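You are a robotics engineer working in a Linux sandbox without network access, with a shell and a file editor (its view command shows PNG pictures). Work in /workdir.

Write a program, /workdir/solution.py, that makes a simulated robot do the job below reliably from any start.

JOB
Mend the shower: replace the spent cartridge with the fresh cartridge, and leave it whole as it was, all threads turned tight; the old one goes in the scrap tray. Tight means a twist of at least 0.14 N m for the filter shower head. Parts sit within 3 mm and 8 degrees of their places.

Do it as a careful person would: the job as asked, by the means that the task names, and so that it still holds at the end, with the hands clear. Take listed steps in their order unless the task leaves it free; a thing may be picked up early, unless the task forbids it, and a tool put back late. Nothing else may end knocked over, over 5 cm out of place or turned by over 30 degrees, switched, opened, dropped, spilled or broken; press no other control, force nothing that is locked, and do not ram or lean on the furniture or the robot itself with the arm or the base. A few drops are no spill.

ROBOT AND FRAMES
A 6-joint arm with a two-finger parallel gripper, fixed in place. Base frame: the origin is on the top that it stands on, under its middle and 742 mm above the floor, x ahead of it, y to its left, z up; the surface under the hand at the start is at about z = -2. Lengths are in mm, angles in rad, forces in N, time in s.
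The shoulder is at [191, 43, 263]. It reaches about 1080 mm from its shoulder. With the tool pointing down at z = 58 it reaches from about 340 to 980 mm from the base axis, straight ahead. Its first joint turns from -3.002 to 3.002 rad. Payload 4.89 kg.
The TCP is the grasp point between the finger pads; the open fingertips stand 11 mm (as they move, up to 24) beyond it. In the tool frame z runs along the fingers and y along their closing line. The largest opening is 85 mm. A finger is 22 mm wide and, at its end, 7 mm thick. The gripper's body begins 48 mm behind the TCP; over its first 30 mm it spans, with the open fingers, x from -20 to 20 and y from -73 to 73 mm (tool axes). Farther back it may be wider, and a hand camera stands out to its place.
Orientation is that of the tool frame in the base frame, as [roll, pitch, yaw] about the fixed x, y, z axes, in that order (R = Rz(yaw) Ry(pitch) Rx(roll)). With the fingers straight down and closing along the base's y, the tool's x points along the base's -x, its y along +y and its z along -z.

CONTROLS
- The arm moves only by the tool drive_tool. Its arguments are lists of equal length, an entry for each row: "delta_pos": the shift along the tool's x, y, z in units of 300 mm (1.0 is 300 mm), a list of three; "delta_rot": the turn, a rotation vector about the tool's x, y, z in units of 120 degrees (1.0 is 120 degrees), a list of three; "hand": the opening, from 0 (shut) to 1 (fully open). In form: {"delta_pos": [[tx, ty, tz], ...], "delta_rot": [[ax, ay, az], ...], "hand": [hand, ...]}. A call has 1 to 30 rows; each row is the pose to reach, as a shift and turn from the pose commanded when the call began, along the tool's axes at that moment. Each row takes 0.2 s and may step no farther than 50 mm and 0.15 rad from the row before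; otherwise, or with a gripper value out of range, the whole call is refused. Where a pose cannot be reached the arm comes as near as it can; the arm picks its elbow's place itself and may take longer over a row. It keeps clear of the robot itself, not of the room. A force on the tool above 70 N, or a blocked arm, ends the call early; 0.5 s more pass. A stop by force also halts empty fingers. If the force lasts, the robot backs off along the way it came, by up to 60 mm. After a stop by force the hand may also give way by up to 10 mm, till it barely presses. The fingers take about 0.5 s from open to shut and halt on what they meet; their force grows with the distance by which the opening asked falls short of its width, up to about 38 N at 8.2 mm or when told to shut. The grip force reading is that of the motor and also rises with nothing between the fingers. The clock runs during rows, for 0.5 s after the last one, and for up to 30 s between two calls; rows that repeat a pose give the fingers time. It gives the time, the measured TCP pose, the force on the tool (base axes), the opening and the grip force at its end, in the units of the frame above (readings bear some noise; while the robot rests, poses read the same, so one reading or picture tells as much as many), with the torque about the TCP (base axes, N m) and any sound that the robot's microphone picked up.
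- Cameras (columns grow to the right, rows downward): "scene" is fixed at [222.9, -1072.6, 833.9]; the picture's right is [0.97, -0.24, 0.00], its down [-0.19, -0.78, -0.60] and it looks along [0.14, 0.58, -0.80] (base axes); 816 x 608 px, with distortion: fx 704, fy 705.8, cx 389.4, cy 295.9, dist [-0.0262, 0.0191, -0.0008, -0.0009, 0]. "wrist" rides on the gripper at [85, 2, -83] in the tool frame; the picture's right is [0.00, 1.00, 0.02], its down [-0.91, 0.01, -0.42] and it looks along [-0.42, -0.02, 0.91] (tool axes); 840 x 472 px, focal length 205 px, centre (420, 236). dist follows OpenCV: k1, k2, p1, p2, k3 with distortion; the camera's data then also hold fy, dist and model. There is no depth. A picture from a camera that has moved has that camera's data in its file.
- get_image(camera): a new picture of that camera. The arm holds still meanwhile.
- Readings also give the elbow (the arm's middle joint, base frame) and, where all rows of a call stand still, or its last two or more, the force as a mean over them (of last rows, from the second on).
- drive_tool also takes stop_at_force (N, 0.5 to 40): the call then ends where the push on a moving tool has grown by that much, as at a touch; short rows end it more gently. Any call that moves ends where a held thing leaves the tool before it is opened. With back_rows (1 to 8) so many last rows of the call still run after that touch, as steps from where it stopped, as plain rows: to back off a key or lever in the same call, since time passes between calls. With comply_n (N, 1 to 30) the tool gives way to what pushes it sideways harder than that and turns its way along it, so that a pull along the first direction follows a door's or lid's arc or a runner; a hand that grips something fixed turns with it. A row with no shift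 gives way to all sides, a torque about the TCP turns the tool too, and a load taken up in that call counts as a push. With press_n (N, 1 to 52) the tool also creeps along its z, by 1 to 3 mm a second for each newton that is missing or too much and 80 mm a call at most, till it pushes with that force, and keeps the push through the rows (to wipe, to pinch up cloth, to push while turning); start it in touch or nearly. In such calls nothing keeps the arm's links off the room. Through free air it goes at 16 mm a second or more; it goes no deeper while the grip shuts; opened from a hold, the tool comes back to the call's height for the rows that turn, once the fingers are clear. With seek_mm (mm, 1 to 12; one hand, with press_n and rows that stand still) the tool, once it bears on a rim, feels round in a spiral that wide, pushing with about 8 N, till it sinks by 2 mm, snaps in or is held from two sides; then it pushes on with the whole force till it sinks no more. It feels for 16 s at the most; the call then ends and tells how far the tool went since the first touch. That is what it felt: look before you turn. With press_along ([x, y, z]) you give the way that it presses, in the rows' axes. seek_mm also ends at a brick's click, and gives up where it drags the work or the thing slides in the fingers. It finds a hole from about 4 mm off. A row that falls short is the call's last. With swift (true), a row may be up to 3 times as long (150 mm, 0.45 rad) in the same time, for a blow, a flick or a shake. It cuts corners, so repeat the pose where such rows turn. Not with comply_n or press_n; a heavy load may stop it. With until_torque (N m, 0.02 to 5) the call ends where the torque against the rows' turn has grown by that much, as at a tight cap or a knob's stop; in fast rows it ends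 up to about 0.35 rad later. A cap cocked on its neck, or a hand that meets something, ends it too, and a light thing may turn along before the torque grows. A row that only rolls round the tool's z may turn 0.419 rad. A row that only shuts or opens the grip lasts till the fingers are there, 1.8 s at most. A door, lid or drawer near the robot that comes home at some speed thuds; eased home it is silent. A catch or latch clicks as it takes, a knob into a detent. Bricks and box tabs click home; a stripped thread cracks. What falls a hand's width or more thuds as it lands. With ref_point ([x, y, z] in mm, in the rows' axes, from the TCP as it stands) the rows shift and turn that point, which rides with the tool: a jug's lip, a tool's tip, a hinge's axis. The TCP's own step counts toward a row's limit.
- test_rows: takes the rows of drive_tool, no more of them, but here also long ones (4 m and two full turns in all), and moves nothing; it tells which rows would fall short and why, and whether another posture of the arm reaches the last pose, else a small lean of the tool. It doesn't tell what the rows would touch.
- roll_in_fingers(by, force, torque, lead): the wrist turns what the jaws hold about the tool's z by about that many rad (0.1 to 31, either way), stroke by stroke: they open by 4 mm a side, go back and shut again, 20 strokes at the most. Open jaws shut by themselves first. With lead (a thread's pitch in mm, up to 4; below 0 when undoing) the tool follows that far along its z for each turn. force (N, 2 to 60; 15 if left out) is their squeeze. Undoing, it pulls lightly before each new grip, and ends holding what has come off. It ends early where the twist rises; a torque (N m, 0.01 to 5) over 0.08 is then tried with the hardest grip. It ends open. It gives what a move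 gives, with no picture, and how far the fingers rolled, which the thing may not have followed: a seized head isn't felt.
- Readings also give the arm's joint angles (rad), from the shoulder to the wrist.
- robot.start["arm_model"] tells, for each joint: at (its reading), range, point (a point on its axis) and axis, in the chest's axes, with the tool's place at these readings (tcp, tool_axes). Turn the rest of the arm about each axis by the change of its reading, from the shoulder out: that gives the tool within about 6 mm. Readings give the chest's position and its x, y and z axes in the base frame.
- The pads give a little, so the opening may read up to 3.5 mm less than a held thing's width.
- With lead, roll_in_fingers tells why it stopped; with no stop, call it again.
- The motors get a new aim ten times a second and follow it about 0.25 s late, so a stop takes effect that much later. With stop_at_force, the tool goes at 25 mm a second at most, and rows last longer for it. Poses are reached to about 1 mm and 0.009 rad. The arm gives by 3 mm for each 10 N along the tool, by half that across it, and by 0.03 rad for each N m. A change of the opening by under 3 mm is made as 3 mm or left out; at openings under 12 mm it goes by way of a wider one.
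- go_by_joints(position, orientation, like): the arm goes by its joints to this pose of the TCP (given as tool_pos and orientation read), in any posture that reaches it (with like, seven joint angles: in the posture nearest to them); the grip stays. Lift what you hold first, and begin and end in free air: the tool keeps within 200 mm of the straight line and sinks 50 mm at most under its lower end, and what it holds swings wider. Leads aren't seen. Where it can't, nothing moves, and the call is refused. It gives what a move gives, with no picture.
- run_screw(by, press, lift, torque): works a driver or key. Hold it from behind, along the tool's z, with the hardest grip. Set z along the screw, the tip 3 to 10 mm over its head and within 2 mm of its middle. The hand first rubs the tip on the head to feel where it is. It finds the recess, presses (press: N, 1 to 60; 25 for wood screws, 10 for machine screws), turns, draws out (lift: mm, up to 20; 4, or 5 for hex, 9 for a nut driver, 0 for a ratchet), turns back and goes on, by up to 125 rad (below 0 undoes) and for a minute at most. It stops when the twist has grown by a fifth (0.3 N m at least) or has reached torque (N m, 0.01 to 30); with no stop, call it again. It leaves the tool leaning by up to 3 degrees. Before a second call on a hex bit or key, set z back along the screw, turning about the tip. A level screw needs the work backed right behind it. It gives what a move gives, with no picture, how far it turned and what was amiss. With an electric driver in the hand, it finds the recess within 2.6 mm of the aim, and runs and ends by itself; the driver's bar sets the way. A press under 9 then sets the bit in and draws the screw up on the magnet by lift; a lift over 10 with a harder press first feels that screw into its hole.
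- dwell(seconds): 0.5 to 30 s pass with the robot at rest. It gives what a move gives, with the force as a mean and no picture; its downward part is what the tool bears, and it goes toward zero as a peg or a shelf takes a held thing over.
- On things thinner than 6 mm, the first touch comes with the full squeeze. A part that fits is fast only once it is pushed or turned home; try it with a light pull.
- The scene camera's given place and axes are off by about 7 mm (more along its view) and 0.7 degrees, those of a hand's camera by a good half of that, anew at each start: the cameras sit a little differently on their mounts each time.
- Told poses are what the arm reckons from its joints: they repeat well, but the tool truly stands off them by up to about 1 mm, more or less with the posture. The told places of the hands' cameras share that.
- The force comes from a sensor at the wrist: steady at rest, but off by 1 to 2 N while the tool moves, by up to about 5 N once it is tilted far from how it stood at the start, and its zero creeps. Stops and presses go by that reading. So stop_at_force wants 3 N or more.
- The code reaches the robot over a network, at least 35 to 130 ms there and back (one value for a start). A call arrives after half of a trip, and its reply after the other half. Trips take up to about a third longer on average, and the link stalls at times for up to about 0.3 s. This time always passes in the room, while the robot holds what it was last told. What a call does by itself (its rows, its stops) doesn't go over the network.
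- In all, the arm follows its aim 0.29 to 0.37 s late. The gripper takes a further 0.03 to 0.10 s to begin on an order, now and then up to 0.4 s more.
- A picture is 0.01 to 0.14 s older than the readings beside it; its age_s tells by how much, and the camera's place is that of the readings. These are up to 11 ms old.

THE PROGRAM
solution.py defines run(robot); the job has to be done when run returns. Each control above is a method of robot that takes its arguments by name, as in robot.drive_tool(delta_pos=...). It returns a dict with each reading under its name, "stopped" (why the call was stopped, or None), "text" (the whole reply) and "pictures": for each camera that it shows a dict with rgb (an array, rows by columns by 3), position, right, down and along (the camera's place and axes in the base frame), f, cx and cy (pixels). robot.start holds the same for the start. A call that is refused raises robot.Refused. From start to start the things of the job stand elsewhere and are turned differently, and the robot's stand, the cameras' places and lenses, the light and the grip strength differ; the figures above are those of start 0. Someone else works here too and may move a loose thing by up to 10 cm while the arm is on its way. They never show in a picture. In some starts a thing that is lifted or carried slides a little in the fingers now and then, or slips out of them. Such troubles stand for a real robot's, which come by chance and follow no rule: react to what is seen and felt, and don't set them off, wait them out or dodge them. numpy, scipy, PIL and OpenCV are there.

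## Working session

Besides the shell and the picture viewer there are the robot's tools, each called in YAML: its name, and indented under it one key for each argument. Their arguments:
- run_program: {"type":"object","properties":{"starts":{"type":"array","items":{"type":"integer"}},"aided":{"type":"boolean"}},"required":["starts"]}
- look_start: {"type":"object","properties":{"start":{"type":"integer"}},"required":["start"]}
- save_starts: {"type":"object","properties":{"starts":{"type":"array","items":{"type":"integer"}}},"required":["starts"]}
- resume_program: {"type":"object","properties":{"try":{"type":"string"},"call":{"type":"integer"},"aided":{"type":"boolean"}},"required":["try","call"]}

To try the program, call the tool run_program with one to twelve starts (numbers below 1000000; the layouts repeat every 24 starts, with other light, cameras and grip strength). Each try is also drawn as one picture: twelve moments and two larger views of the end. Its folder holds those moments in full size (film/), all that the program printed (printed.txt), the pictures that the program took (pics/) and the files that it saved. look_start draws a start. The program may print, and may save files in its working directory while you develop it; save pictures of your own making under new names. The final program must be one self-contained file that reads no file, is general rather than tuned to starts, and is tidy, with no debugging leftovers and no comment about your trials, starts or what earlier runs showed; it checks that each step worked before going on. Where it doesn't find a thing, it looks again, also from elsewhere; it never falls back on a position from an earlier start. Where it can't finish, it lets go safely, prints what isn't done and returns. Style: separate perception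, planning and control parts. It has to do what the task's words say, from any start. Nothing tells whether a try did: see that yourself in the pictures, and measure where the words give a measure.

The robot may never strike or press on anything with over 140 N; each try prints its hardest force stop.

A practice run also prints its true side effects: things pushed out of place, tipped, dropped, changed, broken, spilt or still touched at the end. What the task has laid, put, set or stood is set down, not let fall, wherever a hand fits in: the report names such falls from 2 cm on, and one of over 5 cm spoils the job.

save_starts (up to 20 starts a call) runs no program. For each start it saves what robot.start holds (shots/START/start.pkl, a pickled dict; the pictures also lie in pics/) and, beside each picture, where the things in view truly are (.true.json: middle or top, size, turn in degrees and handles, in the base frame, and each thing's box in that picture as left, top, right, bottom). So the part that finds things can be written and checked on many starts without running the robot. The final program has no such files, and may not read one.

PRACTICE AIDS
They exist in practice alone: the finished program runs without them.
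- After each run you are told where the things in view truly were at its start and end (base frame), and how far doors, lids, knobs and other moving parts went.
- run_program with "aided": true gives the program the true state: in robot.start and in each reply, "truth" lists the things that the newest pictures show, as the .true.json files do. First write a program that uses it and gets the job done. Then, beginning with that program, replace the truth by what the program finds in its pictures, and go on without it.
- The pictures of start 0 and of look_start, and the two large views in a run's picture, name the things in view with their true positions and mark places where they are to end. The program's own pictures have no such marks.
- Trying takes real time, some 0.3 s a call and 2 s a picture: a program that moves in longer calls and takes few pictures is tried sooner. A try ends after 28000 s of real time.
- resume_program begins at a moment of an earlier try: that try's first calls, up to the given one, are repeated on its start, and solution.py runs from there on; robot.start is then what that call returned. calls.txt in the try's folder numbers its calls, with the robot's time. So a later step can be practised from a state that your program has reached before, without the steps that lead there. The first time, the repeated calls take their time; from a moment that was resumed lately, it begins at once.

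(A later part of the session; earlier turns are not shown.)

```bash
cd /workdir && cat src/00_head.py src/05_const.py src/10_geom.py src/20_view.py
```

```text
"""Replace the filter cartridge of a clamped hand shower.

The head is unscrewed and stood on the mat, the sieve cap is put beside it, the spent cartridge
is laid in the scrap tray and the fresh one goes into the handle; then cap and head go back on.

Lengths are in mm, angles in rad, forces in N. The file has four parts: geometry, perception,
planning and control, followed by the job's steps.
"""
from copy import copy
from dataclasses import dataclass, replace
from itertools import combinations, product

import cv2
import numpy as np
from scipy import ndimage
from scipy.optimize import least_squares
from scipy.sparse import coo_matrix
from scipy.sparse.csgraph import connected_components
from scipy.spatial.distance import cdist
from scipy.spatial.transform import Rotation

UP = np.array([0.0, 0.0, 1.0])


class Trouble(Exception):
    """A step could not be done."""


# The kit at its usual size; the size at hand is measured on the head. Levels are above the mat.
MAT_WIDTH = 316.0
MAT_THICKNESS = 8.0
PLATE_LEVEL = 12.0
CLAMP_LEVEL = 55.0
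MOUTH_LEVEL = 109.0
TRAY_FLOOR_LEVEL = 4.0
TRAY_RIM_LEVEL = 30.0
CLUTTER_LEVEL = 33.0
LEAFLET_WIDTH = 420.0
LEAFLET_HEIGHT = 265.0
SURVEY_LEVEL = 330.0
CLOSE_LEVEL = 262.0

# The head's thread: how far it may have to be undone, and how far it is turned before it takes.
THREAD_PITCH = 3.0
LEAST_UNDOING = 11.0
MOST_UNDOING = 32.0
THREAD_LEAD_IN = np.radians(8)
TIGHT_TWIST = 0.14
HOME_TWIST = 0.33

# Ranges of log(R/G), log(B/G) and log(G), each less that of the mat, which takes out the light.
# A second entry gives the paler look of the colour in glare.
PALETTE = {
    "white": [[(0.08, 0.2), (-0.12, 0.04), (0.05, 1.2)], [(-0.06, 0.2), (-0.1, 0.18), (0.52, 1.2)]],
    "blue": [[(-1.0, -0.17), (0.11, 0.6), (-0.6, 0.9)]],
    "teal": [[(-0.6, -0.15), (-0.1, 0.25), (-0.3, 0.8)]],
    "orange": [[(0.4, 0.8), (-1.2, -0.13), (-0.6, 0.7)], [(0.22, 0.5), (-0.5, -0.13), (0.32, 0.8)]],
    "mesh": [[(0.0, 0.24), (-0.16, 0.08), (-0.7, 0.9)]],
    "brown": [[(0.3, 0.75), (-0.9, -0.1), (-1.2, 0.25)]],
    "red": [[(0.47, 3.0), (-4.0, 0.5), (-2.0, 0.8)]],
}

TONE_BINS = 80
NUDGE_REACH = 100.0
FULL_OPENING = 85.0
EASY_REACH = 560.0
# Beyond this angle of the first joint the arm may meet the pole of its stand.
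POLE_ANGLE = -1.83
# The elbow is kept this far from straight, and every joint this far from its ends.
LEAST_BEND = 0.23
JOINT_MARGIN = 0.11


# ======================================================================================
# Geometry
# ======================================================================================

def wrap(angle, period=2 * np.pi):
    return (angle + period / 2) % period - period / 2


def unit(v):
    v = np.asarray(v, float)
    return v / np.maximum(np.linalg.norm(v, axis=-1, keepdims=True), 1e-9)


def heading(yaw):
    return np.array([np.cos(yaw), np.sin(yaw), 0.0])


def yaw_of(v):
    return float(np.arctan2(v[1], v[0]))


def at_height(point, z):
    return np.array([point[0], point[1], z], float)


def apart(a, b):
    """The level distance between points."""
    return np.linalg.norm((np.asarray(a) - b)[..., :2], axis=-1)


def turn(rotvec):
    return Rotation.from_rotvec(rotvec).as_matrix()


def rotvec_of(matrix):
    return Rotation.from_matrix(matrix).as_rotvec()


def turn_onto(a, b):
    """The smallest rotation that takes direction a to direction b."""
    axis = np.cross(a, b)
    return turn(unit(axis) * np.arctan2(np.linalg.norm(axis), np.dot(a, b)))


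def pointing_down(yaw, lean=0.0):
    """Tool axes with the camera's side toward yaw; lean swings the fingers away from that side."""
    x = heading(yaw)
    return np.column_stack([x, np.cross(-UP, x), -UP]) @ turn([0.0, -lean, 0.0])


@dataclass(frozen=True)
class Pose:
    p: np.ndarray
    R: np.ndarray

    def __matmul__(self, other):
        return Pose(self.p + self.R @ other.p, self.R @ other.R)

    def inverse(self):
        return Pose(-self.R.T @ self.p, self.R.T)

    def apply(self, points):
        return np.asarray(points, float) @ self.R.T + self.p

    def shifted(self, by):
        return Pose(self.p + by, self.R)

    def raised(self, by):
        return self.shifted(by * UP)

    def turned(self, rotation, about):
        return Pose(about + rotation @ (self.p - about), rotation @ self.R)

    @property
    def axis(self):
        return self.R[:, 2]

    @property
    def yaw(self):
        return yaw_of(self.R[:, 0])

    @property
    def tilt(self):
        return float(np.arccos(np.clip(self.R[2, 2], -1, 1)))


def upright(point, yaw=0.0):
    return Pose(np.asarray(point, float), turn(yaw * UP))


def finger_reach(opening):
    """How far the fingertips stand beyond the TCP."""
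    return float(np.interp(opening, [0, 22, 45, 68, 85], [24.0, 23.8, 21.8, 17.0, 11.0]))


# ======================================================================================
# Perception
# ======================================================================================

class View:
    """A picture with its camera. tone holds log(R/G), log(B/G) and log(G) for each pixel."""

    def __init__(self, picture, tool=None):
        self.rgb = np.asarray(picture["rgb"])
        axes = np.column_stack([picture["right"], picture["down"], picture["along"]])
        self.told = Pose(np.array(picture["position"], float), turn(rotvec_of(axes)))
        self.camera = self.told
        self.tool = tool
        self.focal = np.array([picture["f"], picture.get("fy", picture["f"])], float)
        self.centre = np.array([picture["cx"], picture["cy"]], float) - 0.5
        self.radial = np.asarray(picture.get("dist", [0.0, 0.0]), float)[:2]
        self.smooth = cv2.GaussianBlur(self.rgb.astype(np.float32), (0, 0), 0.7)
        self.hidden = np.zeros(self.rgb.shape[:2], np.uint8)
        self._colours = {}
        log = np.log(self.smooth + 8)
        self.tone = np.dstack([log[..., 0] - log[..., 1], log[..., 2] - log[..., 1], log[..., 1]])

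    def _bulge(self, xy):
        r2 = np.sum(xy * xy, axis=-1, keepdims=True)
        return 1 + self.radial[0] * r2 + self.radial[1] * r2 * r2

    def project(self, points):
        local = (np.asarray(points, float) - self.camera.p) @ self.camera.R
        xy = local[..., :2] / np.maximum(local[..., 2:], 1e-3)
        return xy * self._bulge(xy) * self.focal + self.centre

    def local_rays(self, pixels):
        seen = (np.asarray(pixels, float) - self.centre) / self.focal
        xy = seen
        for _ in range(4):
            xy = seen / self._bulge(xy)
        return unit(np.concatenate([xy, np.ones_like(xy[..., :1])], axis=-1))

    def rays(self, pixels):
        return self.local_rays(pixels) @ self.camera.R.T

    def on_level(self, pixels, z):
        rays = self.rays(pixels)
        return self.camera.p + rays * (z - self.camera.p[2]) / np.minimum(rays[..., 2:], -1e-3)

    def shows(self, pixels, margin=2):
        size = np.array(self.rgb.shape[1::-1])
        return np.all((pixels >= margin) & (pixels <= size - 1 - margin), axis=-1)

    def unhidden(self, pixels):
        """Which pixels lie in the picture and are not masked."""
        return self.shows(pixels) & (sample(self.hidden, pixels) == 0)

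    def mount(self, correction, opening):
        """Apply the wrist camera's calibration and mask the gripper at this opening."""
        self.camera = self.told @ correction
        self.hidden[:] = 0
        tip, inner = finger_reach(opening), opening / 2
        for side in (-1, 1):
            pad = [(x, y, z) for x in (-12, 12) for y in (inner - 0.5, inner + 13) for z in (tip, tip - 40)]
            links = [(x, y, z) for x in (-20, 20) for y, z in
                     ((inner, tip - 38), (inner + 26, tip - 38), (80, -55), (80, -90), (0, -90), (0, -48))]
            for corners in (pad, links):
                self.hide(self.tool.apply(np.array(corners) * [1, side, 1]))
        return self

    def cover(self, points):
        """The pixels that the points span."""
        hull = cv2.convexHull(np.clip(self.project(points), -1e4, 1e4).astype(np.int32))
        return cv2.fillConvexPoly(np.zeros_like(self.hidden), hull, 1) > 0

    def hide(self, points):
        self.hidden[self.cover(points)] = 255
        self._colours.clear()

    def colour(self, name, mat_tone):
        """How much each pixel looks like a colour of the palette, from 0 to 1."""
        if name not in self._colours:
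            low, high = np.moveaxis(np.float32(PALETTE[name]), -1, 0)
            tone = (self.tone - mat_tone.astype(np.float32))[:, :, None]
            outside = np.maximum(np.maximum(low - tone, tone - high), 0) / np.float32([0.05, 0.05, 0.2])
            self._colours[name] = np.exp(-np.sum(outside ** 2, axis=-1).min(axis=-1)) * (self.hidden == 0)
            self._colours[name][[0, -1]] = self._colours[name][:, [0, -1]] = 0
        return self._colours[name]


def sample(image, pixels):
    """Bilinear samples of an image at an array of pixels of any shape."""
    flat = np.clip(pixels, -1e4, 1e4).astype(np.float32).reshape(-1, 2)
    padded = np.resize(flat, (-(-len(flat) // 512), 512, 2))
    values = cv2.remap(image, padded, None, cv2.INTER_LINEAR, borderMode=cv2.BORDER_REPLICATE)
    values = values.reshape((-1,) + image.shape[2:])[:len(flat)]
    return values.reshape(pixels.shape[:-1] + image.shape[2:])


def tone_bins(tone):
    bins = np.clip(tone / [0.04, 0.06, 0.12] + TONE_BINS / 2, 0, TONE_BINS - 1).astype(int)
    return tuple(np.moveaxis(bins, -1, 0))


def grow(mask, pixels):
    kernel = cv2.getStructuringElement(cv2.MORPH_ELLIPSE, (2 * pixels + 1,) * 2)
    return cv2.dilate(mask.astype(np.uint8), kernel) > 0


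def shrink(mask, pixels):
    return ~grow(~mask, pixels)


def blobs(mask, least_area):
    """The mask's connected parts, largest first."""
    _, labels, stats, _ = cv2.connectedComponentsWithStats(mask.astype(np.uint8), connectivity=4)
    areas = stats[1:, cv2.CC_STAT_AREA]
    return [labels == i + 1 for i in np.argsort(-areas) if areas[i] >= least_area]


def pixels_of(mask):
    return np.argwhere(mask)[:, ::-1].astype(float)


@dataclass(frozen=True)
class Rectangle:
    centre: np.ndarray
    length: float
    width: float
    yaw: float

    @staticmethod
    def around(points):
        centre, (a, b), degrees = cv2.minAreaRect(points[:, :2].astype(np.float32))
        yaw = np.radians(degrees) + (np.pi / 2 if a < b else 0.0)
        return Rectangle(at_height(centre, points[0, 2]), max(a, b), min(a, b), yaw)

    def depth_of(self, points):
        """How far points lie inside the outline; below zero outside."""
        local = np.abs((np.asarray(points) - self.centre) @ turn(self.yaw * UP))
        return np.minimum(self.length / 2 - local[..., 0], self.width / 2 - local[..., 1])


def like_mat(tone, mat_tone):
    d = tone - mat_tone
    return (np.abs(d[..., 0]) < 0.1) & (np.abs(d[..., 1]) < 0.12) & (d[..., 2] > -0.7) & (d[..., 2] < 0.4)


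def find_tray_on_mat(view):
    """Masks of the red tray and of the dull mat around it, and the mat's tone; or None."""
    tone = cv2.GaussianBlur(view.tone, (0, 0), 1.0)
    best = None
    for redness in np.arange(0.25, 0.9, 0.1):
        for blob in blobs(tone[..., 0] > redness, 500)[:25]:
            around = tone[grow(blob, 10) & ~grow(blob, 4)]
            mat_tone = np.median(around, axis=0)
            contrast = np.median(tone[blob][:, 0]) - mat_tone[0]
            hull = cv2.contourArea(cv2.convexHull(pixels_of(blob).astype(np.int32)))
            score = like_mat(around, mat_tone).mean() * min(1.0, blob.sum() / max(hull, 1.0))
            if abs(mat_tone[0]) < 0.25 and contrast > 0.45 and score > 0.55:
                score *= blob.sum() ** 0.3 * min(contrast, 0.7)
                if best is None or score > best[0]:
                    best = (score, blob, mat_tone)
    if best is None:
        return None
    _, tray, mat_tone = best
    for _ in range(2):
        parts = blobs(grow(shrink(like_mat(tone, mat_tone), 3), 3), 1500)
        parts = [part for part in parts if (part & grow(tray, 12)).any()]
        if not parts:
            return None
        mat = np.any(parts, axis=0)
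        mat_tone = np.median(tone[mat], axis=0)
    return tray, mat, mat_tone


def guess_mat(view):
    """The mat's rough place from one picture, its distance judged by its usual width; or None."""
    found = find_tray_on_mat(view)
    if found is None:
        return None
    pixels = pixels_of(found[0] | found[1])[::7]
    eye = view.camera.p[2]
    drop = 1000 * MAT_WIDTH / Rectangle.around(view.on_level(pixels, eye - 1000)).width
    mat = Rectangle.around(view.on_level(pixels, eye - drop))
    tray = Rectangle.around(view.on_level(pixels_of(found[0]), eye - drop))
    return mat if 100 < tray.width < 200 and mat.length > 1.5 * mat.width else None
```

```bash
cd /workdir && cat src/25_calib.py src/30_shapes.py src/35_fit.py
```

```text
def match_features(views):
    """Points seen in several pictures, as arrays of track number, view number and pixel."""
    sift = cv2.SIFT_create(nfeatures=1500, contrastThreshold=0.015, enable_precise_upscale=True)
    pixels, descriptors = [], []
    for view in views:
        grey = cv2.cvtColor(view.rgb, cv2.COLOR_RGB2GRAY)
        grey = cv2.convertScaleAbs(grey, alpha=230 / np.percentile(grey, 98))
        keys, described = sift.detectAndCompute(grey, None)
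        pixels.append(np.array([key.pt for key in keys]))
        descriptors.append(unit(np.sqrt(described)).astype(np.float32))
    first = np.cumsum([0] + [len(p) for p in pixels])
    rays = [view.rays(p).astype(np.float32) for view, p in zip(views, pixels)]
    links = []
    for i, j in combinations(range(len(views)), 2):
        baseline = views[j].camera.p - views[i].camera.p
        span = np.linalg.norm(baseline)
        if span < 40:
            continue
        off_plane = np.abs(unit(np.cross(rays[i], baseline)).astype(np.float32) @ rays[j].T)
        likeness = np.where(off_plane < 0.025 + 12 / span, descriptors[i] @ descriptors[j].T, 0)
        own, partner = np.arange(len(likeness)), likeness.argmax(axis=1)
        second, best = np.partition(likeness, -2, axis=1)[:, -2:].T
        good = (likeness.argmax(axis=0)[partner] == own) & (best > 0.9) & (1 - best < 0.6 * (1 - second))
        links.append(np.column_stack([first[i] + own[good], first[j] + partner[good]]))
    links = np.vstack(links)
    graph = coo_matrix((np.ones(len(links)), links.T), shape=(first[-1],) * 2)
    tracks = connected_components(graph, directed=False)[1]
    return tracks, np.repeat(np.arange(len(views)), np.diff(first)), np.vstack(pixels)


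def calibrate(views):
    """The correction to the wrist camera's told pose that makes the pictures agree.

    Also returns the places of the points that were matched between them.
    """
    tracks, owners, pixels = match_features(views)
    told_p = np.array([view.told.p for view in views])[owners]
    told_R = np.array([view.told.R for view in views])[owners]
    local = views[0].local_rays(pixels)

    def intersect(x, keep):
        track = np.unique(tracks[keep], return_inverse=True)[1]
        eyes = told_p[keep] + told_R[keep] @ x[:3]
        rays = np.einsum("nij,nj->ni", told_R[keep], local[keep] @ turn(x[3:] / 300).T)
        across = np.eye(3) - rays[:, :, None] * rays[:, None, :]
        normal, target = np.zeros((track.max() + 1, 3, 3)), np.zeros((track.max() + 1, 3, 1))
        np.add.at(normal, track, across)
        np.add.at(target, track, across @ eyes[:, :, None])
        points = np.linalg.solve(normal + 1e-9 * np.eye(3), target)[..., 0]
        return points, (unit(points[track] - eyes) - rays) * views[0].focal[0]

    x, keep = np.zeros(6), np.ones(len(tracks), bool)
    for tolerance in (8.0, 2.0, 1.0, 0.7):
        keep &= np.bincount(tracks, keep)[tracks] >= 3
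        if keep.sum() >= 100:
            keep[keep] = np.linalg.norm(intersect(x, keep)[1], axis=1) < tolerance
            keep &= np.bincount(tracks, keep)[tracks] >= 3
        if keep.sum() < 100:
            raise Trouble("too few points are seen to calibrate the wrist camera")
        x = least_squares(lambda x: np.r_[intersect(x, keep)[1].ravel(), 0.1 * x], x,
                          loss="soft_l1", f_scale=0.3, max_nfev=12).x
    return Pose(x[:3], turn(x[3:] / 300)), intersect(x, keep)[0]


class Turned:
    """A solid of revolution. Its outline runs from foot to top as (radius, height, colour onward)."""

    def __init__(self, outline, place=upright([0, 0, 0])):
        self.r, self.z = np.array([corner[:2] for corner in outline], float).T
        self.colours = np.array([corner[2] for corner in outline[:-1]])
        self.normals = unit(np.column_stack([np.diff(self.z), -np.diff(self.r)]))
        self.place = place

    def contains(self, points, margin):
        local = self.place.inverse().apply(points)
        radius = np.hypot(local[..., 0], local[..., 1])
        z = local[..., 2]
        return (radius < np.interp(z, self.z + 1e-6 * np.arange(len(self.z)), self.r, -99, -99) + margin)

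    def edges(self, eye):
        """Points and tangents of the lines that show from the eye: rims, stripes and flanks."""
        eye = self.place.inverse().apply(eye)
        distance, toward = np.hypot(*eye[:2]), yaw_of(eye)
        points, tangents = [], []
        for i in range(1, len(self.r) - 1):
            angles = toward + np.linspace(-np.pi, np.pi, int(20 + 2 * self.r[i]), endpoint=False)
            facing = [n[0] * (distance * np.cos(angles - toward) - self.r[i]) + n[1] * (eye[2] - self.z[i]) > 0
                      for n in self.normals[i - 1:i + 1]]
            stripe = self.colours[i - 1] != self.colours[i]
            angles = angles[facing[0] | facing[1] if stripe else facing[0] ^ facing[1]]
            c, s = np.cos(angles), np.sin(angles)
            points.append(np.column_stack([self.r[i] * c, self.r[i] * s, 0 * c + self.z[i]]))
            tangents.append(np.column_stack([-s, c, 0 * c]))
        for i, n in enumerate(self.normals):
            reach = n[0] * self.r[i] - n[1] * (eye[2] - self.z[i])
            if abs(reach) < n[0] * distance:
                for side in (-1, 1):
                    out = heading(toward + side * np.arccos(reach / (n[0] * distance)))
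                    a, b = (self.r[j] * out + self.z[j] * UP for j in (i, i + 1))
                    count = int(np.linalg.norm(b - a) / 2.5)
                    points.append(a + (np.arange(count)[:, None] + 0.5) / max(count, 1) * (b - a))
                    tangents.append(np.tile(unit(b - a), (count, 1)))
        return self.place.apply(np.vstack(points)), np.vstack(tangents) @ self.place.R.T

    def skin(self, spacing):
        """Points spread over the surface, with their normals and colours."""
        for i, n in enumerate(self.normals):
            count = int(np.hypot(self.r[i + 1] - self.r[i], self.z[i + 1] - self.z[i]) / spacing + 0.4)
            for share in (np.arange(count) + 0.5) / max(count, 1):
                r, z = (a[i] + share * (a[i + 1] - a[i]) for a in (self.r, self.z))
                for angle in np.linspace(0, 2 * np.pi, int(3 + 6 * r / spacing), endpoint=False):
                    out = heading(angle)
                    yield self.place.apply(r * out + z * UP), self.place.R @ (n[0] * out + n[1] * UP), self.colours[i]


class Shape:
    """A part made of solids of revolution, at its usual size, with its foot at the origin."""

    def __init__(self, name, marks, rests, *solids):
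        """marks are the colours to know it by, the main one last; rests are the tilts it can lie at."""
        self.name, self.marks, self.rests, self.solids = name, marks, np.radians(rests), solids
        self.round = len(solids) == 1
        skin = [spot for solid in solids for spot in solid.skin(solids[0].r.max() / 4)]
        self.skin, self.normals, self.colours = (np.array(column) for column in zip(*skin))
        self.height = self.skin[:, 2].max()
        self.width = 2 * solids[0].r.max()
        self.sunk = -np.inf

    def reversal(self, scale):
        """The half turn after which the shape looks most like itself."""
        if not self.round:
            return upright(np.zeros(3), np.pi)
        body = self.solids[0]
        return Pose(scale * body.z[body.r > 0.9 * body.r.max()].max() * UP, turn([np.pi, 0.0, 0.0]))

    def sunk_by(self, depth):
        """The same shape, of which only the part above this depth shows."""
        shape = copy(self)
        shape.sunk = depth
        return shape

    def contains(self, points, margin=-0.3):
        return np.any([solid.contains(points, margin) for solid in self.solids], axis=0)

    def _in_sight(self, points, eye):
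        sight = points[:, None] + unit(eye - points)[:, None] * np.geomspace(1, 130, 36)[:, None]
        return ~self.contains(sight).any(axis=1) & (points[:, 2] > self.sunk)

    def edges(self, eye):
        points, tangents = (np.vstack(a) for a in zip(*(solid.edges(eye) for solid in self.solids)))
        seen = self._in_sight(points, eye)
        return points[seen], tangents[seen]

    def front(self, eye, colour):
        """Some of the skin's points of this colour that the eye sees."""
        points = self.skin[(self.colours == colour) & (np.sum(unit(eye - self.skin) * self.normals, axis=1) > 0.3)]
        points = points[::len(points) // 50 + 1]
        return points[self._in_sight(points, eye)]

    def halo(self, eye):
        """Points that the eye sees just outside the shape."""
        outward = unit(np.array([heading(a) for a in np.linspace(0, 2 * np.pi, 25)]) @ turn_onto(UP, unit(eye)).T)
        skin = self.skin[self.skin[:, 2] > self.sunk]
        loop = skin[np.argmax(skin @ outward.T, axis=0)] + 5 * outward
        run = np.r_[0, np.cumsum(np.linalg.norm(np.diff(loop, axis=0), axis=1))]
        return np.column_stack([np.interp(np.linspace(0, run[-1], 40), run, column) for column in loop.T])

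    def resting(self, place, scale, yaw=0.0, tilt=0.0):
        """The pose in which it touches the level of place, with its middle over place."""
        rotation = turn(yaw * UP) @ turn([0.0, tilt, 0.0])
        middle = rotation @ (self.height / 2 * UP)
        return Pose(place - scale * at_height(middle, (self.skin @ rotation[2]).min()), rotation)


def cartridge(body, trim):
    return Turned([(0, 0, trim), (11.4, 0, trim), (11.4, 11, body), (11.4, 73, trim), (11.4, 79.9, body),
                   (11.4, 81.2, body), (7.3, 81.2, trim), (7.3, 87, trim), (0, 87, None)])


FRESH = Shape("fresh cartridge", ["blue", "white"], [0, 90], cartridge("white", "blue"))
SPENT = Shape("spent cartridge", ["brown"], [0, 90], cartridge("brown", "brown"))
CAP = Shape("sieve cap", ["mesh", "orange"], [0, 90, 180],
            Turned([(0, 0, "orange"), (7.9, 0, "hollow"), (8.0, 0, "orange"), (11.8, 0, "orange"), (11.8, 12.1, "orange"),
                    (11.1, 12.8, "orange"), (8.4, 12.8, "mesh"), (0, 12.8, None)]))
HANDLE = Shape("handle", ["white"], [0],
               Turned([(15.1, 55, "white"), (17.7, 99.4, "white"), (15.0, 99.4, "white"),
                       (15.0, MOUTH_LEVEL, "white"), (11.6, MOUTH_LEVEL, "hollow"), (0, MOUTH_LEVEL, None)]))
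HEAD = Shape("shower head", ["white"], [0, 96, -96],
             Turned([(0, 0, "hollow"), (18.6, 0, "chrome"), (18.6, 6.5, "white"), (18.6, 46.5, "white"),
                     (13.2, 58, "white"), (0, 58, None)]),
             Turned([(0, -10.3, "chrome"), (30.1, -10.3, "white"), (32.5, -10.3, "white"), (33.9, -8.9, "white"),
                     (33.9, -0.8, "white"), (32.7, 5.1, "white"), (19.2, 13.1, "white"), (0, 13.1, None)],
                    Pose(np.array([0.4, 0.0, 82.2]), turn([0.0, -np.radians(100.8), 0.0]))))
SEAT_LEVELS = {FRESH: 46.5, SPENT: 46.5, CAP: 127.6, HEAD: 99.5}


def edge_offsets(view, pixels, normals, reach):
    """How far along each normal the nearest clear edge lies, and how clear it is."""
    steps = np.arange(-reach - 1, reach + 1.01, 0.25)
    colours = np.sqrt(sample(view.smooth, pixels[:, None] + normals[:, None] * steps[:, None]) + 4)
    slope = ndimage.gaussian_filter1d(colours, 2.0, axis=1, order=1, mode="nearest") * 4
    strength = np.linalg.norm(slope, axis=2)
    left, middle, right = strength[:, :-2], strength[:, 1:-1], strength[:, 2:]
    steps = steps[1:-1]
    merit = np.minimum(middle, 1.0) * np.exp(-(steps / reach) ** 2)
    merit *= (middle > left) & (middle >= right) & (np.abs(steps) <= reach)
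    best = (np.arange(len(pixels)), merit.argmax(axis=1))
    between = 0.5 * (left[best] - right[best]) / np.minimum(left[best] - 2 * middle[best] + right[best], -1e-9)
    clarity = np.clip((middle[best] - 0.15) / 0.45, 0, 1) * (merit[best] > 0)
    return steps[best[1]] + 0.25 * np.clip(between, -1, 1), clarity


def match_edges(shape, pose, scale, view, reach):
    """The shape's edge points in a picture: (points, found pixels, normals, clarity)."""
    points, tangents = shape.edges(pose.inverse().apply(view.camera.p) / scale)
    pixels = view.project(pose.apply(scale * points))
    seen = view.unhidden(pixels)
    points, tangents, pixels = points[seen], tangents[seen], pixels[seen]
    if len(points) < 8:
        return None
    normals = unit(view.project(pose.apply(scale * (points + 0.1 * tangents))) - pixels)[:, ::-1] * [1, -1]
    offsets, clarity = edge_offsets(view, pixels, normals, reach)
    return points, pixels + normals * offsets[:, None], normals, clarity


@dataclass(frozen=True)
class Sighting:
    """Where a part is, its size against the usual one, and the share of its edges that agree."""
    pose: Pose
    scale: float
    support: float = 0.0


def fit_edges(shape, guess, views, slack, frame=None, reaches=(4, 3, 2, 1.5)):
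    """Move a shape till its edges lie on those in the pictures.

    slack gives the doubt in the guess: shifts along and turns about the axes of frame, and scale.
    """
    frame = frame or upright(guess.pose.p)
    slack = np.asarray(slack, float)
    free = slack > 0
    in_frame = frame.inverse() @ guess.pose

    def placed(x):
        change = np.zeros(7)
        change[free] = x * slack[free]
        return frame @ Pose(change[:3], turn(change[3:6])) @ in_frame, guess.scale + change[6]

    def misses(x, matches):
        pose, scale = placed(x)
        return np.concatenate([np.sum((view.project(pose.apply(scale * points)) - found) * normals, axis=1)
                               for view, (points, found, normals, _) in matches])

    x = np.zeros(free.sum())
    for reach in reaches:
        matches = [(view, match_edges(shape, *placed(x), view, reach)) for view in views]
        matches = [(view, match) for view, match in matches if match is not None]
        if not matches:
            return replace(guess, support=0.0)
        clarity = np.concatenate([match[3] for _, match in matches])
        for _ in range(4):
            miss = misses(x, matches)
            slopes = np.column_stack([misses(x + 0.01 * e, matches) - miss for e in np.eye(len(x))]) / 0.01
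            weighted = slopes.T * clarity / (1 + (miss / (0.35 * reach)) ** 2) ** 2
            x = x - np.linalg.solve(weighted @ slopes + np.eye(len(x)), weighted @ miss + x)
    support = np.mean((clarity > 0.1) & (np.abs(misses(x, matches)) < 0.8))
    return Sighting(*placed(x), float(support))



def likely_places(views, masks, cells, size, count=10):
    """The cells, well apart, at which the masks of all views show a thing of about this size."""
    votes = 0.0
    for view, mask in zip(views, masks):
        span = size * view.focal[0] / np.linalg.norm(view.camera.p - cells.mean(axis=0))
        spots = cv2.GaussianBlur(mask, (0, 0), span / 5) - cv2.blur(mask, (int(3 * span),) * 2)
        votes = votes + np.sqrt(np.maximum(sample(spots, view.project(cells)), 0))
    places = []
    while len(places) < count and votes.max() > 0.3 * len(views):
        places.append(cells[votes.argmax()])
        votes[np.linalg.norm(cells - places[-1], axis=1) < 1.5 * size] = 0
    return np.array(places)


def guess_poses(shape, scale, views, masks, seeds, floor, count=8):
    """Poses in which a shape covers its colours and is not surrounded by them, by a random search round seeds."""
    rng = np.random.default_rng(0)
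    chosen = rng.permutation(len(shape.skin))[:160]
    middle = scale * shape.height / 2 * UP
    skin, normals, colours = scale * shape.skin[chosen] - middle, shape.normals[chosen], shape.colours[chosen]

    def agreement(places, rotations):
        on, off = (places[:, None] + (skin + gap * normals) @ rotations.transpose(0, 2, 1) for gap in (0.0, 5.0))
        total = 0.05 * len(views) * np.minimum(on[..., 2].min(axis=1) - floor, 0)
        for view, marked in zip(views, masks):
            facing = np.einsum("ni,nij->nj", unit(view.camera.p - places), rotations) @ normals.T
            front, rim = (facing > 0.1) * np.isin(colours, shape.marks), np.exp(-(facing / 0.3) ** 2)
            pixels = view.project(on)
            inside = sum(sample(mask, pixels) * (colours == colour) for colour, mask in marked.items())
            outside = sample(marked[shape.marks[-1]], view.project(off))
            total += np.sum(inside * front, axis=1) / (front.sum(axis=1) + 1)
            total -= np.sum(outside * rim, axis=1) / (rim.sum(axis=1) + 1)
        return total

    def fittest(places, rotations, groups, kept):
        scores = agreement(places, rotations).reshape(groups, -1)
        best = (np.argsort(-scores)[:, :kept] + scores.shape[1] * np.arange(groups)[:, None]).ravel()
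        best = best[np.argsort(-scores.ravel()[best])]
        return places[best], rotations[best]

    rotations = Rotation.random(800 * len(seeds), random_state=0).as_matrix()
    places = np.repeat(seeds, 800, axis=0) - np.einsum("nij,nj->ni", rotations, 0.8 * rng.choice(skin, len(rotations)))
    places, rotations = fittest(places, rotations, len(seeds), 24)
    for spread, kept in zip(np.geomspace(1.0, 0.12, 18), np.geomspace(240, 4 * count, 18).astype(int)):
        places, rotations = (np.repeat(values[:kept], 24, axis=0) for values in (places, rotations))
        jolts = rng.normal(0, spread, (len(places), 6)) * np.resize(np.linspace(0, 1, 24), len(places))[:, None]
        places, rotations = fittest(places + 8 * jolts[:, :3], rotations @ turn(jolts[:, 3:] * [0.4, 0.4, 0.8]),
                                    len(places) // 24, 1)
    probes = np.array([0 * middle, 2 * middle, middle + [30.0 * (not shape.round), 0.0, 0.0]])
    poses = []
    for place, rotation in zip(places, rotations):
        pose = Pose(place, rotation) @ upright(-middle)
        if all(np.abs(pose.apply(probes) - other.apply(probes)).max() > 5 for other in poses):
            poses.append(pose)
    return poses[:count]
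```

```bash
cd /workdir && cat src/40_scene.py src/50_kin.py
```

```text
def level_grid(centre, reach, cell):
    steps = np.arange(-reach, reach + cell / 2, cell)
    return centre + np.stack(np.meshgrid(steps, steps, [0.0]), axis=-1)[:, :, 0]


def mat_level(views, mat_tone, rough):
    """The mat's top, from the height at which its outline agrees between the pictures."""
    outlines = []
    for view in views:
        mat = grow(shrink(like_mat(view.tone, mat_tone), 2), 2)
        outline = mat & ~shrink(mat, 1)
        pixels = pixels_of(outline & ~grow(view.hidden > 0, 4))
        pixels = pixels[np.abs(rough.depth_of(view.on_level(pixels, rough.centre[2]))) < 45]
        outlines.append((pixels[::3], cv2.distanceTransform((~outline).astype(np.uint8), cv2.DIST_L2, 5)))

    def disagreement(z):
        points = np.vstack([view.on_level(pixels, z) for view, (pixels, _) in zip(views, outlines)])
        return sum(np.minimum(sample(distance, view.project(points)), 2.0).sum()
                   for view, (_, distance) in zip(views, outlines))

    return min(rough.centre[2] + np.arange(-70.0, 71.0), key=disagreement) + MAT_THICKNESS / 2


def count_votes(views, masks, points):
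    """For each point, in how many pictures it lies in the mask, and in how many it shows at all."""
    votes, shown = np.zeros(points.shape[:-1]), np.zeros(points.shape[:-1])
    for view, mask in zip(views, masks):
        pixels = view.project(points)
        seen = view.unhidden(pixels)
        votes += seen * sample(mask.astype(np.float32), pixels)
        shown += seen
    return votes, shown


class Bench:
    """The mat, the low things on it, the clamp's plate, the scrap tray and the leaflet."""

    CELL = 4.0

    def __init__(self, views, points, rough):
        tones = [found[2] for found in map(find_tray_on_mat, views) if found]
        if not tones:
            raise Trouble("the mat with the scrap tray is not seen")
        self.tone = np.median(tones, axis=0)
        self.level = mat_level(views, self.tone, rough)
        self.grid = level_grid(at_height(rough.centre, self.level), 720, self.CELL)
        votes, shown = count_votes(views, [like_mat(view.tone, self.tone) for view in views], self.grid)
        mat = blobs(grow(shrink((votes >= 2) & (votes > 0.6 * shown), 3), 3), 4000)
        if not mat:
            raise Trouble("the mat's outline is not seen")
        self.mat = Rectangle.around(self.grid[mat[0]])
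        clutter = grow(shrink((votes < 1.7) & (self.mat.depth_of(self.grid) > 8), 1), 1)
        self._room = (ndimage.distance_transform_edt(~clutter) * self.CELL).astype(np.float32)
        self.plate = self.find_plate(views)
        self.tray = self.find_tray(views)
        self.leaflet = self._find_leaflet(points)
        self._tray_tones = self._learn_tray(views)

    def find_plate(self, views):
        grid = level_grid(self.mat.centre + PLATE_LEVEL * UP, 400, 2.0)
        votes, shown = count_votes(views, [view.colour("teal", self.tone) for view in views], grid)
        teal = (votes > 1.4) & (votes > 0.3 * shown) & (self.mat.depth_of(grid) > -10)
        for blob in blobs(grow(shrink(teal, 1), 5), 1000):
            plate = Rectangle.around(grid[blob & teal])
            if 125 < plate.length < 165 and 90 < plate.width < 122:
                return plate
        raise Trouble("the clamp's plate is not seen")

    def find_tray(self, views):
        """The scrap tray's rim, from what is red both at its level and at the tray's floor."""
        floor = level_grid(self.mat.centre + TRAY_FLOOR_LEVEL * UP, self.mat.length / 2 + 100, 2.0)
        rim = floor + (TRAY_RIM_LEVEL - TRAY_FLOOR_LEVEL) * UP
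        red = self.mat.depth_of(floor) > -60
        for level in (floor, rim):
            votes, shown = count_votes(views, [view.colour("red", self.tone) for view in views], level)
            red &= (votes > 1.4) & (votes > 0.6 * shown)
        for blob in blobs(grow(shrink(red, 2), 2), 2000):
            tray = Rectangle.around(rim[blob])
            if 125 < tray.length < 195 and 108 < tray.width < 170:
                return tray
        raise Trouble("the scrap tray is not seen")

    def _find_leaflet(self, points):
        """A frame on the mat's edge before the leaflet's middle, with y toward it."""
        best = []
        for yaw in (self.mat.yaw, self.mat.yaw + np.pi):
            edge = upright(self.mat.centre, yaw) @ upright([0.0, self.mat.width / 2, 0.0])
            x, y, z = edge.inverse().apply(points).T
            on_sheet = x[(z > 20) & (z < LEAFLET_HEIGHT) & (np.abs(y - 30 - z / 2) < 40) & (np.abs(x) < 400)]
            if len(on_sheet) > max(len(best), 10):
                best, leaflet = on_sheet, edge @ upright([np.percentile(on_sheet, [2, 98]).mean(), 0.0, 0.0])
        if not len(best):
            raise Trouble("the leaflet is not seen")
        return leaflet

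    def _learn_tray(self, views):
        """A table of the tones that the tray shows."""
        inside = self.grid[self.tray.depth_of(self.grid) > 4] + TRAY_RIM_LEVEL * UP
        counts = np.zeros((TONE_BINS,) * 3, np.float32)
        for view in views:
            np.add.at(counts, tone_bins(view.tone[view.cover(inside) & (view.hidden == 0)] - self.tone), 1)
        return np.minimum(ndimage.gaussian_filter(counts, 0.7) / counts.sum() / 2e-3, 1)

    def marked(self, view, colour):
        """How much each pixel looks like a part's colour. Brown is easily mistaken for the tray's."""
        mask = view.colour(colour, self.tone)
        return mask * (1 - self._tray_tones[tone_bins(view.tone - self.tone)]) if colour == "brown" else mask

    def tray_has_moved(self, view):
        """Whether the tray's colour shows beside the place where it was last seen."""
        depth = self.tray.depth_of(self.grid)
        foot = self.grid[(depth < -6) & (depth > -NUDGE_REACH) & (self.mat.depth_of(self.grid) > 0)]
        red = [sample(view.colour("red", self.tone), view.project(foot + level * UP)) > 0.8
               for level in (0.0, TRAY_RIM_LEVEL)]
        return np.all(red, axis=0).sum() * self.CELL ** 2 > 800

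    def is_bare(self, spot, radius, view):
        """Whether nothing but mat shows round a spot."""
        votes, shown = count_votes([view], [like_mat(view.tone, self.tone)], self.grid[apart(self.grid, spot) < radius])
        return votes.sum() >= 0.9 * shown.sum()

    def room(self, points):
        """How far the points are from the nearest thing that was seen on the mat."""
        to_clutter = sample(self._room, (np.asarray(points) - self.grid[0, 0])[..., :2] / self.CELL)
        return np.min([to_clutter, -self.plate.depth_of(points), -self.tray.depth_of(points)], axis=0)

    def ground(self, points):
        """The points, brought to the level of the table, mat or plate under them."""
        z = (self.level - MAT_THICKNESS * (self.mat.depth_of(points) < 0)
             + PLATE_LEVEL * (self.plate.depth_of(points) > 0))
        return np.concatenate([points[..., :2], np.asarray(z)[..., None]], axis=-1)


def middle_of(shape, pose):
    return upright(pose.apply(shape.height / 2 * UP), yaw_of(pose.R[:, 1]) - np.pi / 2)


class Scene:
    """The bench, the size of the kit, and where the handle and each loose part were last seen."""

    def __init__(self, bench, head_views):
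        self.bench = bench
        self.scale = 1.0
        head = self._find_mounted_head(head_views)
        self.scale = head.scale
        self.handle = at_height(head.pose.p, bench.level)
        self.parts = {HEAD: head.pose}

    def _find_mounted_head(self, views):
        foot = at_height(self.bench.plate.centre, self.bench.level + SEAT_LEVELS[HEAD] + 2)
        yaws = np.radians(np.arange(0, 180, 7.5))
        yaw = max(yaws, key=lambda y: sum(self.likeness(view, HEAD, upright(foot, y + flip))
                                          for view in views for flip in (0, np.pi)))
        fits = [fit_edges(HEAD, Sighting(upright(foot + 100 * (scale - 1) * UP, yaw + flip), scale), views,
                          [3, 3, 4, 0, 0, 0.2, 0.03], reaches=(7, 5, 3, 2, 1.5))
                for flip in (0, np.pi) for scale in (0.98, 1.03)]
        head = max(fits, key=lambda fit: fit.support)
        if head.support < 0.55:
            raise Trouble("the head is not seen on the handle")
        return head

    def find_handle(self, views):
        """Measure the handle anew in the middle of the plate; what sits on it goes along."""
        if HEAD in self.parts and self.on_handle(self.parts[HEAD]):
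            self.parts[HEAD] = self._find_mounted_head(views).pose
            self.handle = at_height(self.parts[HEAD].p, self.bench.level)
            return
        guess = Sighting(upright(at_height(self.bench.plate.centre, self.bench.level)), self.scale)
        seen = fit_edges(HANDLE, guess, views, [3, 3, 1.5, 0, 0, 0, 0], reaches=(6, 4, 3, 2, 1.5))
        if seen.support < 0.4:
            raise Trouble("the handle is not seen in the clamp")
        seated = [shape for shape, pose in self.parts.items() if self.on_handle(pose)]
        self.handle = at_height(seen.pose.p, self.bench.level)
        self.parts.update({shape: self.seat(shape) for shape in seated})

    def handle_has_moved(self, views):
        """Whether the handle's edges are missing from where they were last seen."""
        guess = Sighting(upright(self.handle), self.scale)
        return fit_edges(HANDLE, guess, views, [1, 1, 1, 0, 0, 0, 0], reaches=(2.5, 2, 1.5)).support < 0.55

    def over_handle(self, level, yaw=0.0):
        return upright(self.handle + self.scale * level * UP, yaw)

    def seat(self, shape):
        return self.over_handle(SEAT_LEVELS[shape])

    def on_handle(self, pose):
        return apart(pose.p, self.handle) < 6 and pose.tilt < 0.3 and pose.p[2] > self.bench.level + 30

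    def skin(self, shape, pose):
        return pose.apply(self.scale * shape.skin[::5])

    def likeness(self, view, shape, pose):
        """How well the colours in a picture fit the shape, and end where it ends."""
        eye = pose.inverse().apply(view.camera.p) / self.scale

        def share(points, colour):
            pixels = view.project(pose.apply(self.scale * points))
            return sample(self.bench.marked(view, colour), pixels).mean() if len(points) > 3 else 0.5

        *lesser, main = (share(shape.front(eye, colour), colour) for colour in shape.marks)
        return main * (0.4 + 0.6 * np.prod(lesser)) - 0.6 * share(shape.halo(eye), shape.marks[-1])

    def confirm(self, shape, guess, views, doubt=4.0):
        """The sighting of a part at or close to a guessed pose, or None. If the guess is plumb, it stays so."""
        if shape in (FRESH, SPENT) and self.on_handle(guess):
            shape = shape.sunk_by((self.over_handle(MOUTH_LEVEL + 2).p[2] - guess.p[2]) / self.scale)
        askew = abs(guess.axis[2]) < 0.9999
        slack = doubt * np.array([1, 1, 0.4 + 0.6 * askew, 0.04 * askew, 0.04 * askew, 0.05 * (not shape.round), 0])
        seen = fit_edges(shape, Sighting(guess, self.scale), views, slack, guess @ upright(shape.height / 2 * UP))
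        colours = np.mean([self.likeness(view, shape, seen.pose) for view in views])
        return replace(seen, support=seen.support + 0.5 * colours) if seen.support > 0.5 and colours > 0.15 else None

    def _unexplained(self, view, shape):
        """Masks of a shape's colours, without the handle and the other parts."""
        others = [(other, pose) for other, pose in self.parts.items()
                  if other is not shape and (other is HEAD or not self.on_handle(pose))]
        known = np.any([view.cover(self.skin(*thing)) for thing in [(HANDLE, upright(self.handle))] + others], axis=0)
        return {colour: self.bench.marked(view, colour) * ~known for colour in shape.marks}

    def search(self, shape, views, centre, reach):
        """The best sighting of a part that stands or lies anyhow within reach of centre, or None."""
        bench = self.bench
        spots = bench.ground(level_grid(centre, reach, 6.0).reshape(-1, 3))
        spots = spots[(bench.mat.depth_of(spots) > -150) & (bench.leaflet.inverse().apply(spots)[:, 1] < 45)]
        cells = [spots + z * UP for z in np.arange(5, shape.height + 30, 6)]
        cells += [spots[apart(spots, self.handle) < 40] + z * UP for z in np.arange(45, shape.height + 150, 6)]
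        masks = [self._unexplained(view, shape) for view in views]
        seeds = likely_places(views, [mask[shape.marks[-1]] for mask in masks], np.vstack(cells), shape.width)
        if not len(seeds):
            return None
        guesses = guess_poses(shape, self.scale, views, masks, seeds, bench.level - MAT_THICKNESS)
        guesses += [pose @ shape.reversal(self.scale) for pose in guesses[:3]]
        sightings = [self.confirm(shape, pose, views) for pose in guesses]
        seen = max(filter(None, sightings), key=lambda seen: seen.support, default=None)
        if seen is not None and abs(seen.pose.axis[2]) > 0.97:
            righting = turn_onto(seen.pose.axis, np.sign(seen.pose.axis[2]) * UP)
            plumb = self.confirm(shape, seen.pose.turned(righting, middle_of(shape, seen.pose).p), views)
            if plumb is not None and plumb.support > seen.support - 0.12:
                return plumb
        return seen

    def find(self, shape, views, expected):
        """A part's pose, where it is expected or as far off as it may have been moved; or None."""
        seen = self.confirm(shape, expected, views)
        if seen is None or seen.support < 0.9:
            sightings = [seen, self.search(shape, views, middle_of(shape, expected).p, 1.6 * NUDGE_REACH)]
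            seen = max(filter(None, sightings), key=lambda seen: seen.support, default=None)
        return seen and seen.pose

    def in_hand(self, shape, hold, view):
        """How a part sits in the fingers now, if it sat at hold before: it may have slid down or swung."""
        part = view.tool @ hold
        closing = view.tool.R[:, 1]
        frame = Pose(view.tool.apply(12 * UP), turn(rotvec_of(
            np.column_stack([np.cross(closing, part.axis), closing, part.axis]))))
        kept = fit_edges(shape, Sighting(part, self.scale), [view],
                         [0.5, 0.3, 0.5, 0.005, 0.005, 0.05 * (not shape.round), 0.01], frame, (2, 1.5))
        slid = max((fit_edges(shape, Sighting(part.shifted(-by * part.axis), self.scale), [view],
                              [0.3, 0.3, 4, 0.005, 0.15, 0.05 * (not shape.round), 0.005], frame, (5, 3, 2, 1.5))
                    for by in np.arange(0, min(24, shape.height), 4)), key=lambda fit: fit.support)
        if slid.support > max(0.55, kept.support + 0.08):
            return view.tool.inverse() @ slid.pose
        return hold

# ======================================================================================
# Planning
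# ======================================================================================

class Kinematics:
    """The arm's model, to tell ahead which poses it reaches and how it stands there."""

    def __init__(self, start):
        model = start["arm_model"]
        chest = Pose(np.array(start["chest position"], float), np.array(start["chest axes"], float).T)
        self.used = [i for i, axis in enumerate(model["axis"]) if np.linalg.norm(axis) > 0.5]
        self.zero = np.array(model["at"])[self.used]
        self.limits = np.array(model["range"])[self.used] + [JOINT_MARGIN, -JOINT_MARGIN]
        self.limits[[0, 2], 0] = POLE_ANGLE, LEAST_BEND
        self.points = chest.apply(np.array(model["point"])[self.used])
        self.axes = unit(np.array(model["axis"])[self.used] @ chest.R.T)
        self.tool = chest @ Pose(np.array(model["tcp"], float), turn(rotvec_of(np.array(model["tool_axes"]).T)))
        self.base = at_height(self.points[0], 0.0)

    def _forward(self, joints):
        """The tool's pose, and a point and the direction of each joint's axis."""
        motion, lines = upright(np.zeros(3)), []
        for point, axis, rotation in zip(self.points, self.axes, turn(self.axes * (joints - self.zero)[:, None])):
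            lines.append((motion.apply(point), motion.R @ axis))
            motion = motion @ Pose(point - rotation @ point, rotation)
        return (motion @ self.tool, *np.array(lines).transpose(1, 0, 2))

    def solve(self, pose):
        """Joint angles that come nearest to a pose in the starting posture, and whether they will do."""
        joints = self.zero.copy()
        joints[0] += wrap(yaw_of(pose.p - self.base) - yaw_of(self.tool.p - self.base))
        joints[-1] += wrap(self._forward(joints)[0].yaw - pose.yaw)
        for _ in range(20):
            now, points, axes = self._forward(joints)
            error = np.r_[pose.p - now.p, 300 * rotvec_of(pose.R @ now.R.T)]
            arrived = np.abs(error).max() < 0.2
            if arrived:
                break
            jacobian = np.hstack([np.cross(axes, now.p - points), 300 * axes]).T
            step = np.linalg.solve(jacobian.T @ jacobian + 25 * np.eye(6), jacobian.T @ error)
            joints = joints + step * min(1.0, 0.4 / np.abs(step).max())
            joints[:-1] = np.clip(joints, *self.limits.T)[:-1]
        joints[-1] = wrap(joints[-1])
        return joints, arrived and self.limits[-1, 0] < joints[-1] < self.limits[-1, 1]

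    def reaches(self, *poses):
        return all(self.solve(pose)[1] for pose in poses)

    def underside(self, joints):
        """Points under and beside the forearm and the wrist."""
        chain = self._forward(joints)[1][2:]
        spine = np.vstack([np.linspace(a, b, 7) for a, b in zip(chain, chain[1:])])
        around = np.array([[0, 0, -60], [55, 0, -35], [-55, 0, -35], [0, 55, -35], [0, -55, -35]])
        return (spine[:, None] + around).reshape(-1, 3)

    def outward(self, point):
        return unit(at_height(point - self.base, 0.0))

    def within_reach(self, pose):
        """The pose, drawn toward the middle of the arm's range as far as it takes to reach it."""
        easy = self.base + EASY_REACH * heading(np.clip(yaw_of(pose.p - self.base), -1.0, 1.0))
        for share in np.linspace(0, 1, 41):
            nearer = pose.shifted(share * at_height(easy - pose.p, 0.0))
            if self.reaches(nearer):
                return nearer
        raise Trouble("a place is out of the arm's reach")

    def easy_yaw(self, point):
        """The tool's yaw at which the last joint is in the middle of its range."""
        yaw = yaw_of(-self.outward(point))
        return yaw + self.solve(self.within_reach(Pose(np.asarray(point, float), pointing_down(yaw))))[0][-1]

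    def path(self, start, goal, step):
        """Poses from start to goal, on an arc round the base, that keep the last joint in its range."""
        swing = turn_onto(start.axis, goal.axis)
        roll = rotvec_of((swing @ start.R).T @ goal.R)[2]
        change = self.solve(goal)[0] - self.solve(start)[0]
        roll += 2 * np.pi * np.round((change[-1] - change[0] - roll) / (2 * np.pi))
        bearing = yaw_of(start.p - self.base)
        sweep = wrap(yaw_of(goal.p - self.base) - bearing)
        first, last = (np.array([apart(pose.p, self.base), pose.p[2]]) for pose in (start, goal))
        length = np.hypot(np.linalg.norm(last - first), sweep * max(first[0], last[0]))
        count = int(max(length / step, np.hypot(np.linalg.norm(rotvec_of(swing)), roll) / 0.14)) + 1
        poses = []
        for share in np.arange(1, count + 1) / count:
            radius, z = first + share * (last - first)
            poses.append(Pose(self.base + radius * heading(bearing + share * sweep) + z * UP,
                              turn(share * rotvec_of(swing)) @ start.R @ turn(share * roll * UP)))
        return poses

    def survey_poses(self, mat):
        """Poses high over the mat that differ enough in roll, place and lean to calibrate the camera."""
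        middle = mat.centre + SURVEY_LEVEL * UP
        yaw = self.easy_yaw(middle)
        poses = self.poses_round(middle)
        for along in (heading(mat.yaw), -heading(mat.yaw)):
            poses.append(Pose(middle + 170 * along, pointing_down(yaw)))
            poses.append(Pose(middle + 60 * along, turn_onto(UP, unit(UP + 0.45 * along)) @ pointing_down(yaw)))
        return [self.within_reach(pose) for pose in poses]

    def poses_round(self, point):
        """Poses at a point with the camera on four sides of it."""
        yaw = self.easy_yaw(point)
        return [self.within_reach(Pose(point, pointing_down(yaw + roll))) for roll in (2.4, 0.8, -2.4, -0.8)]
```

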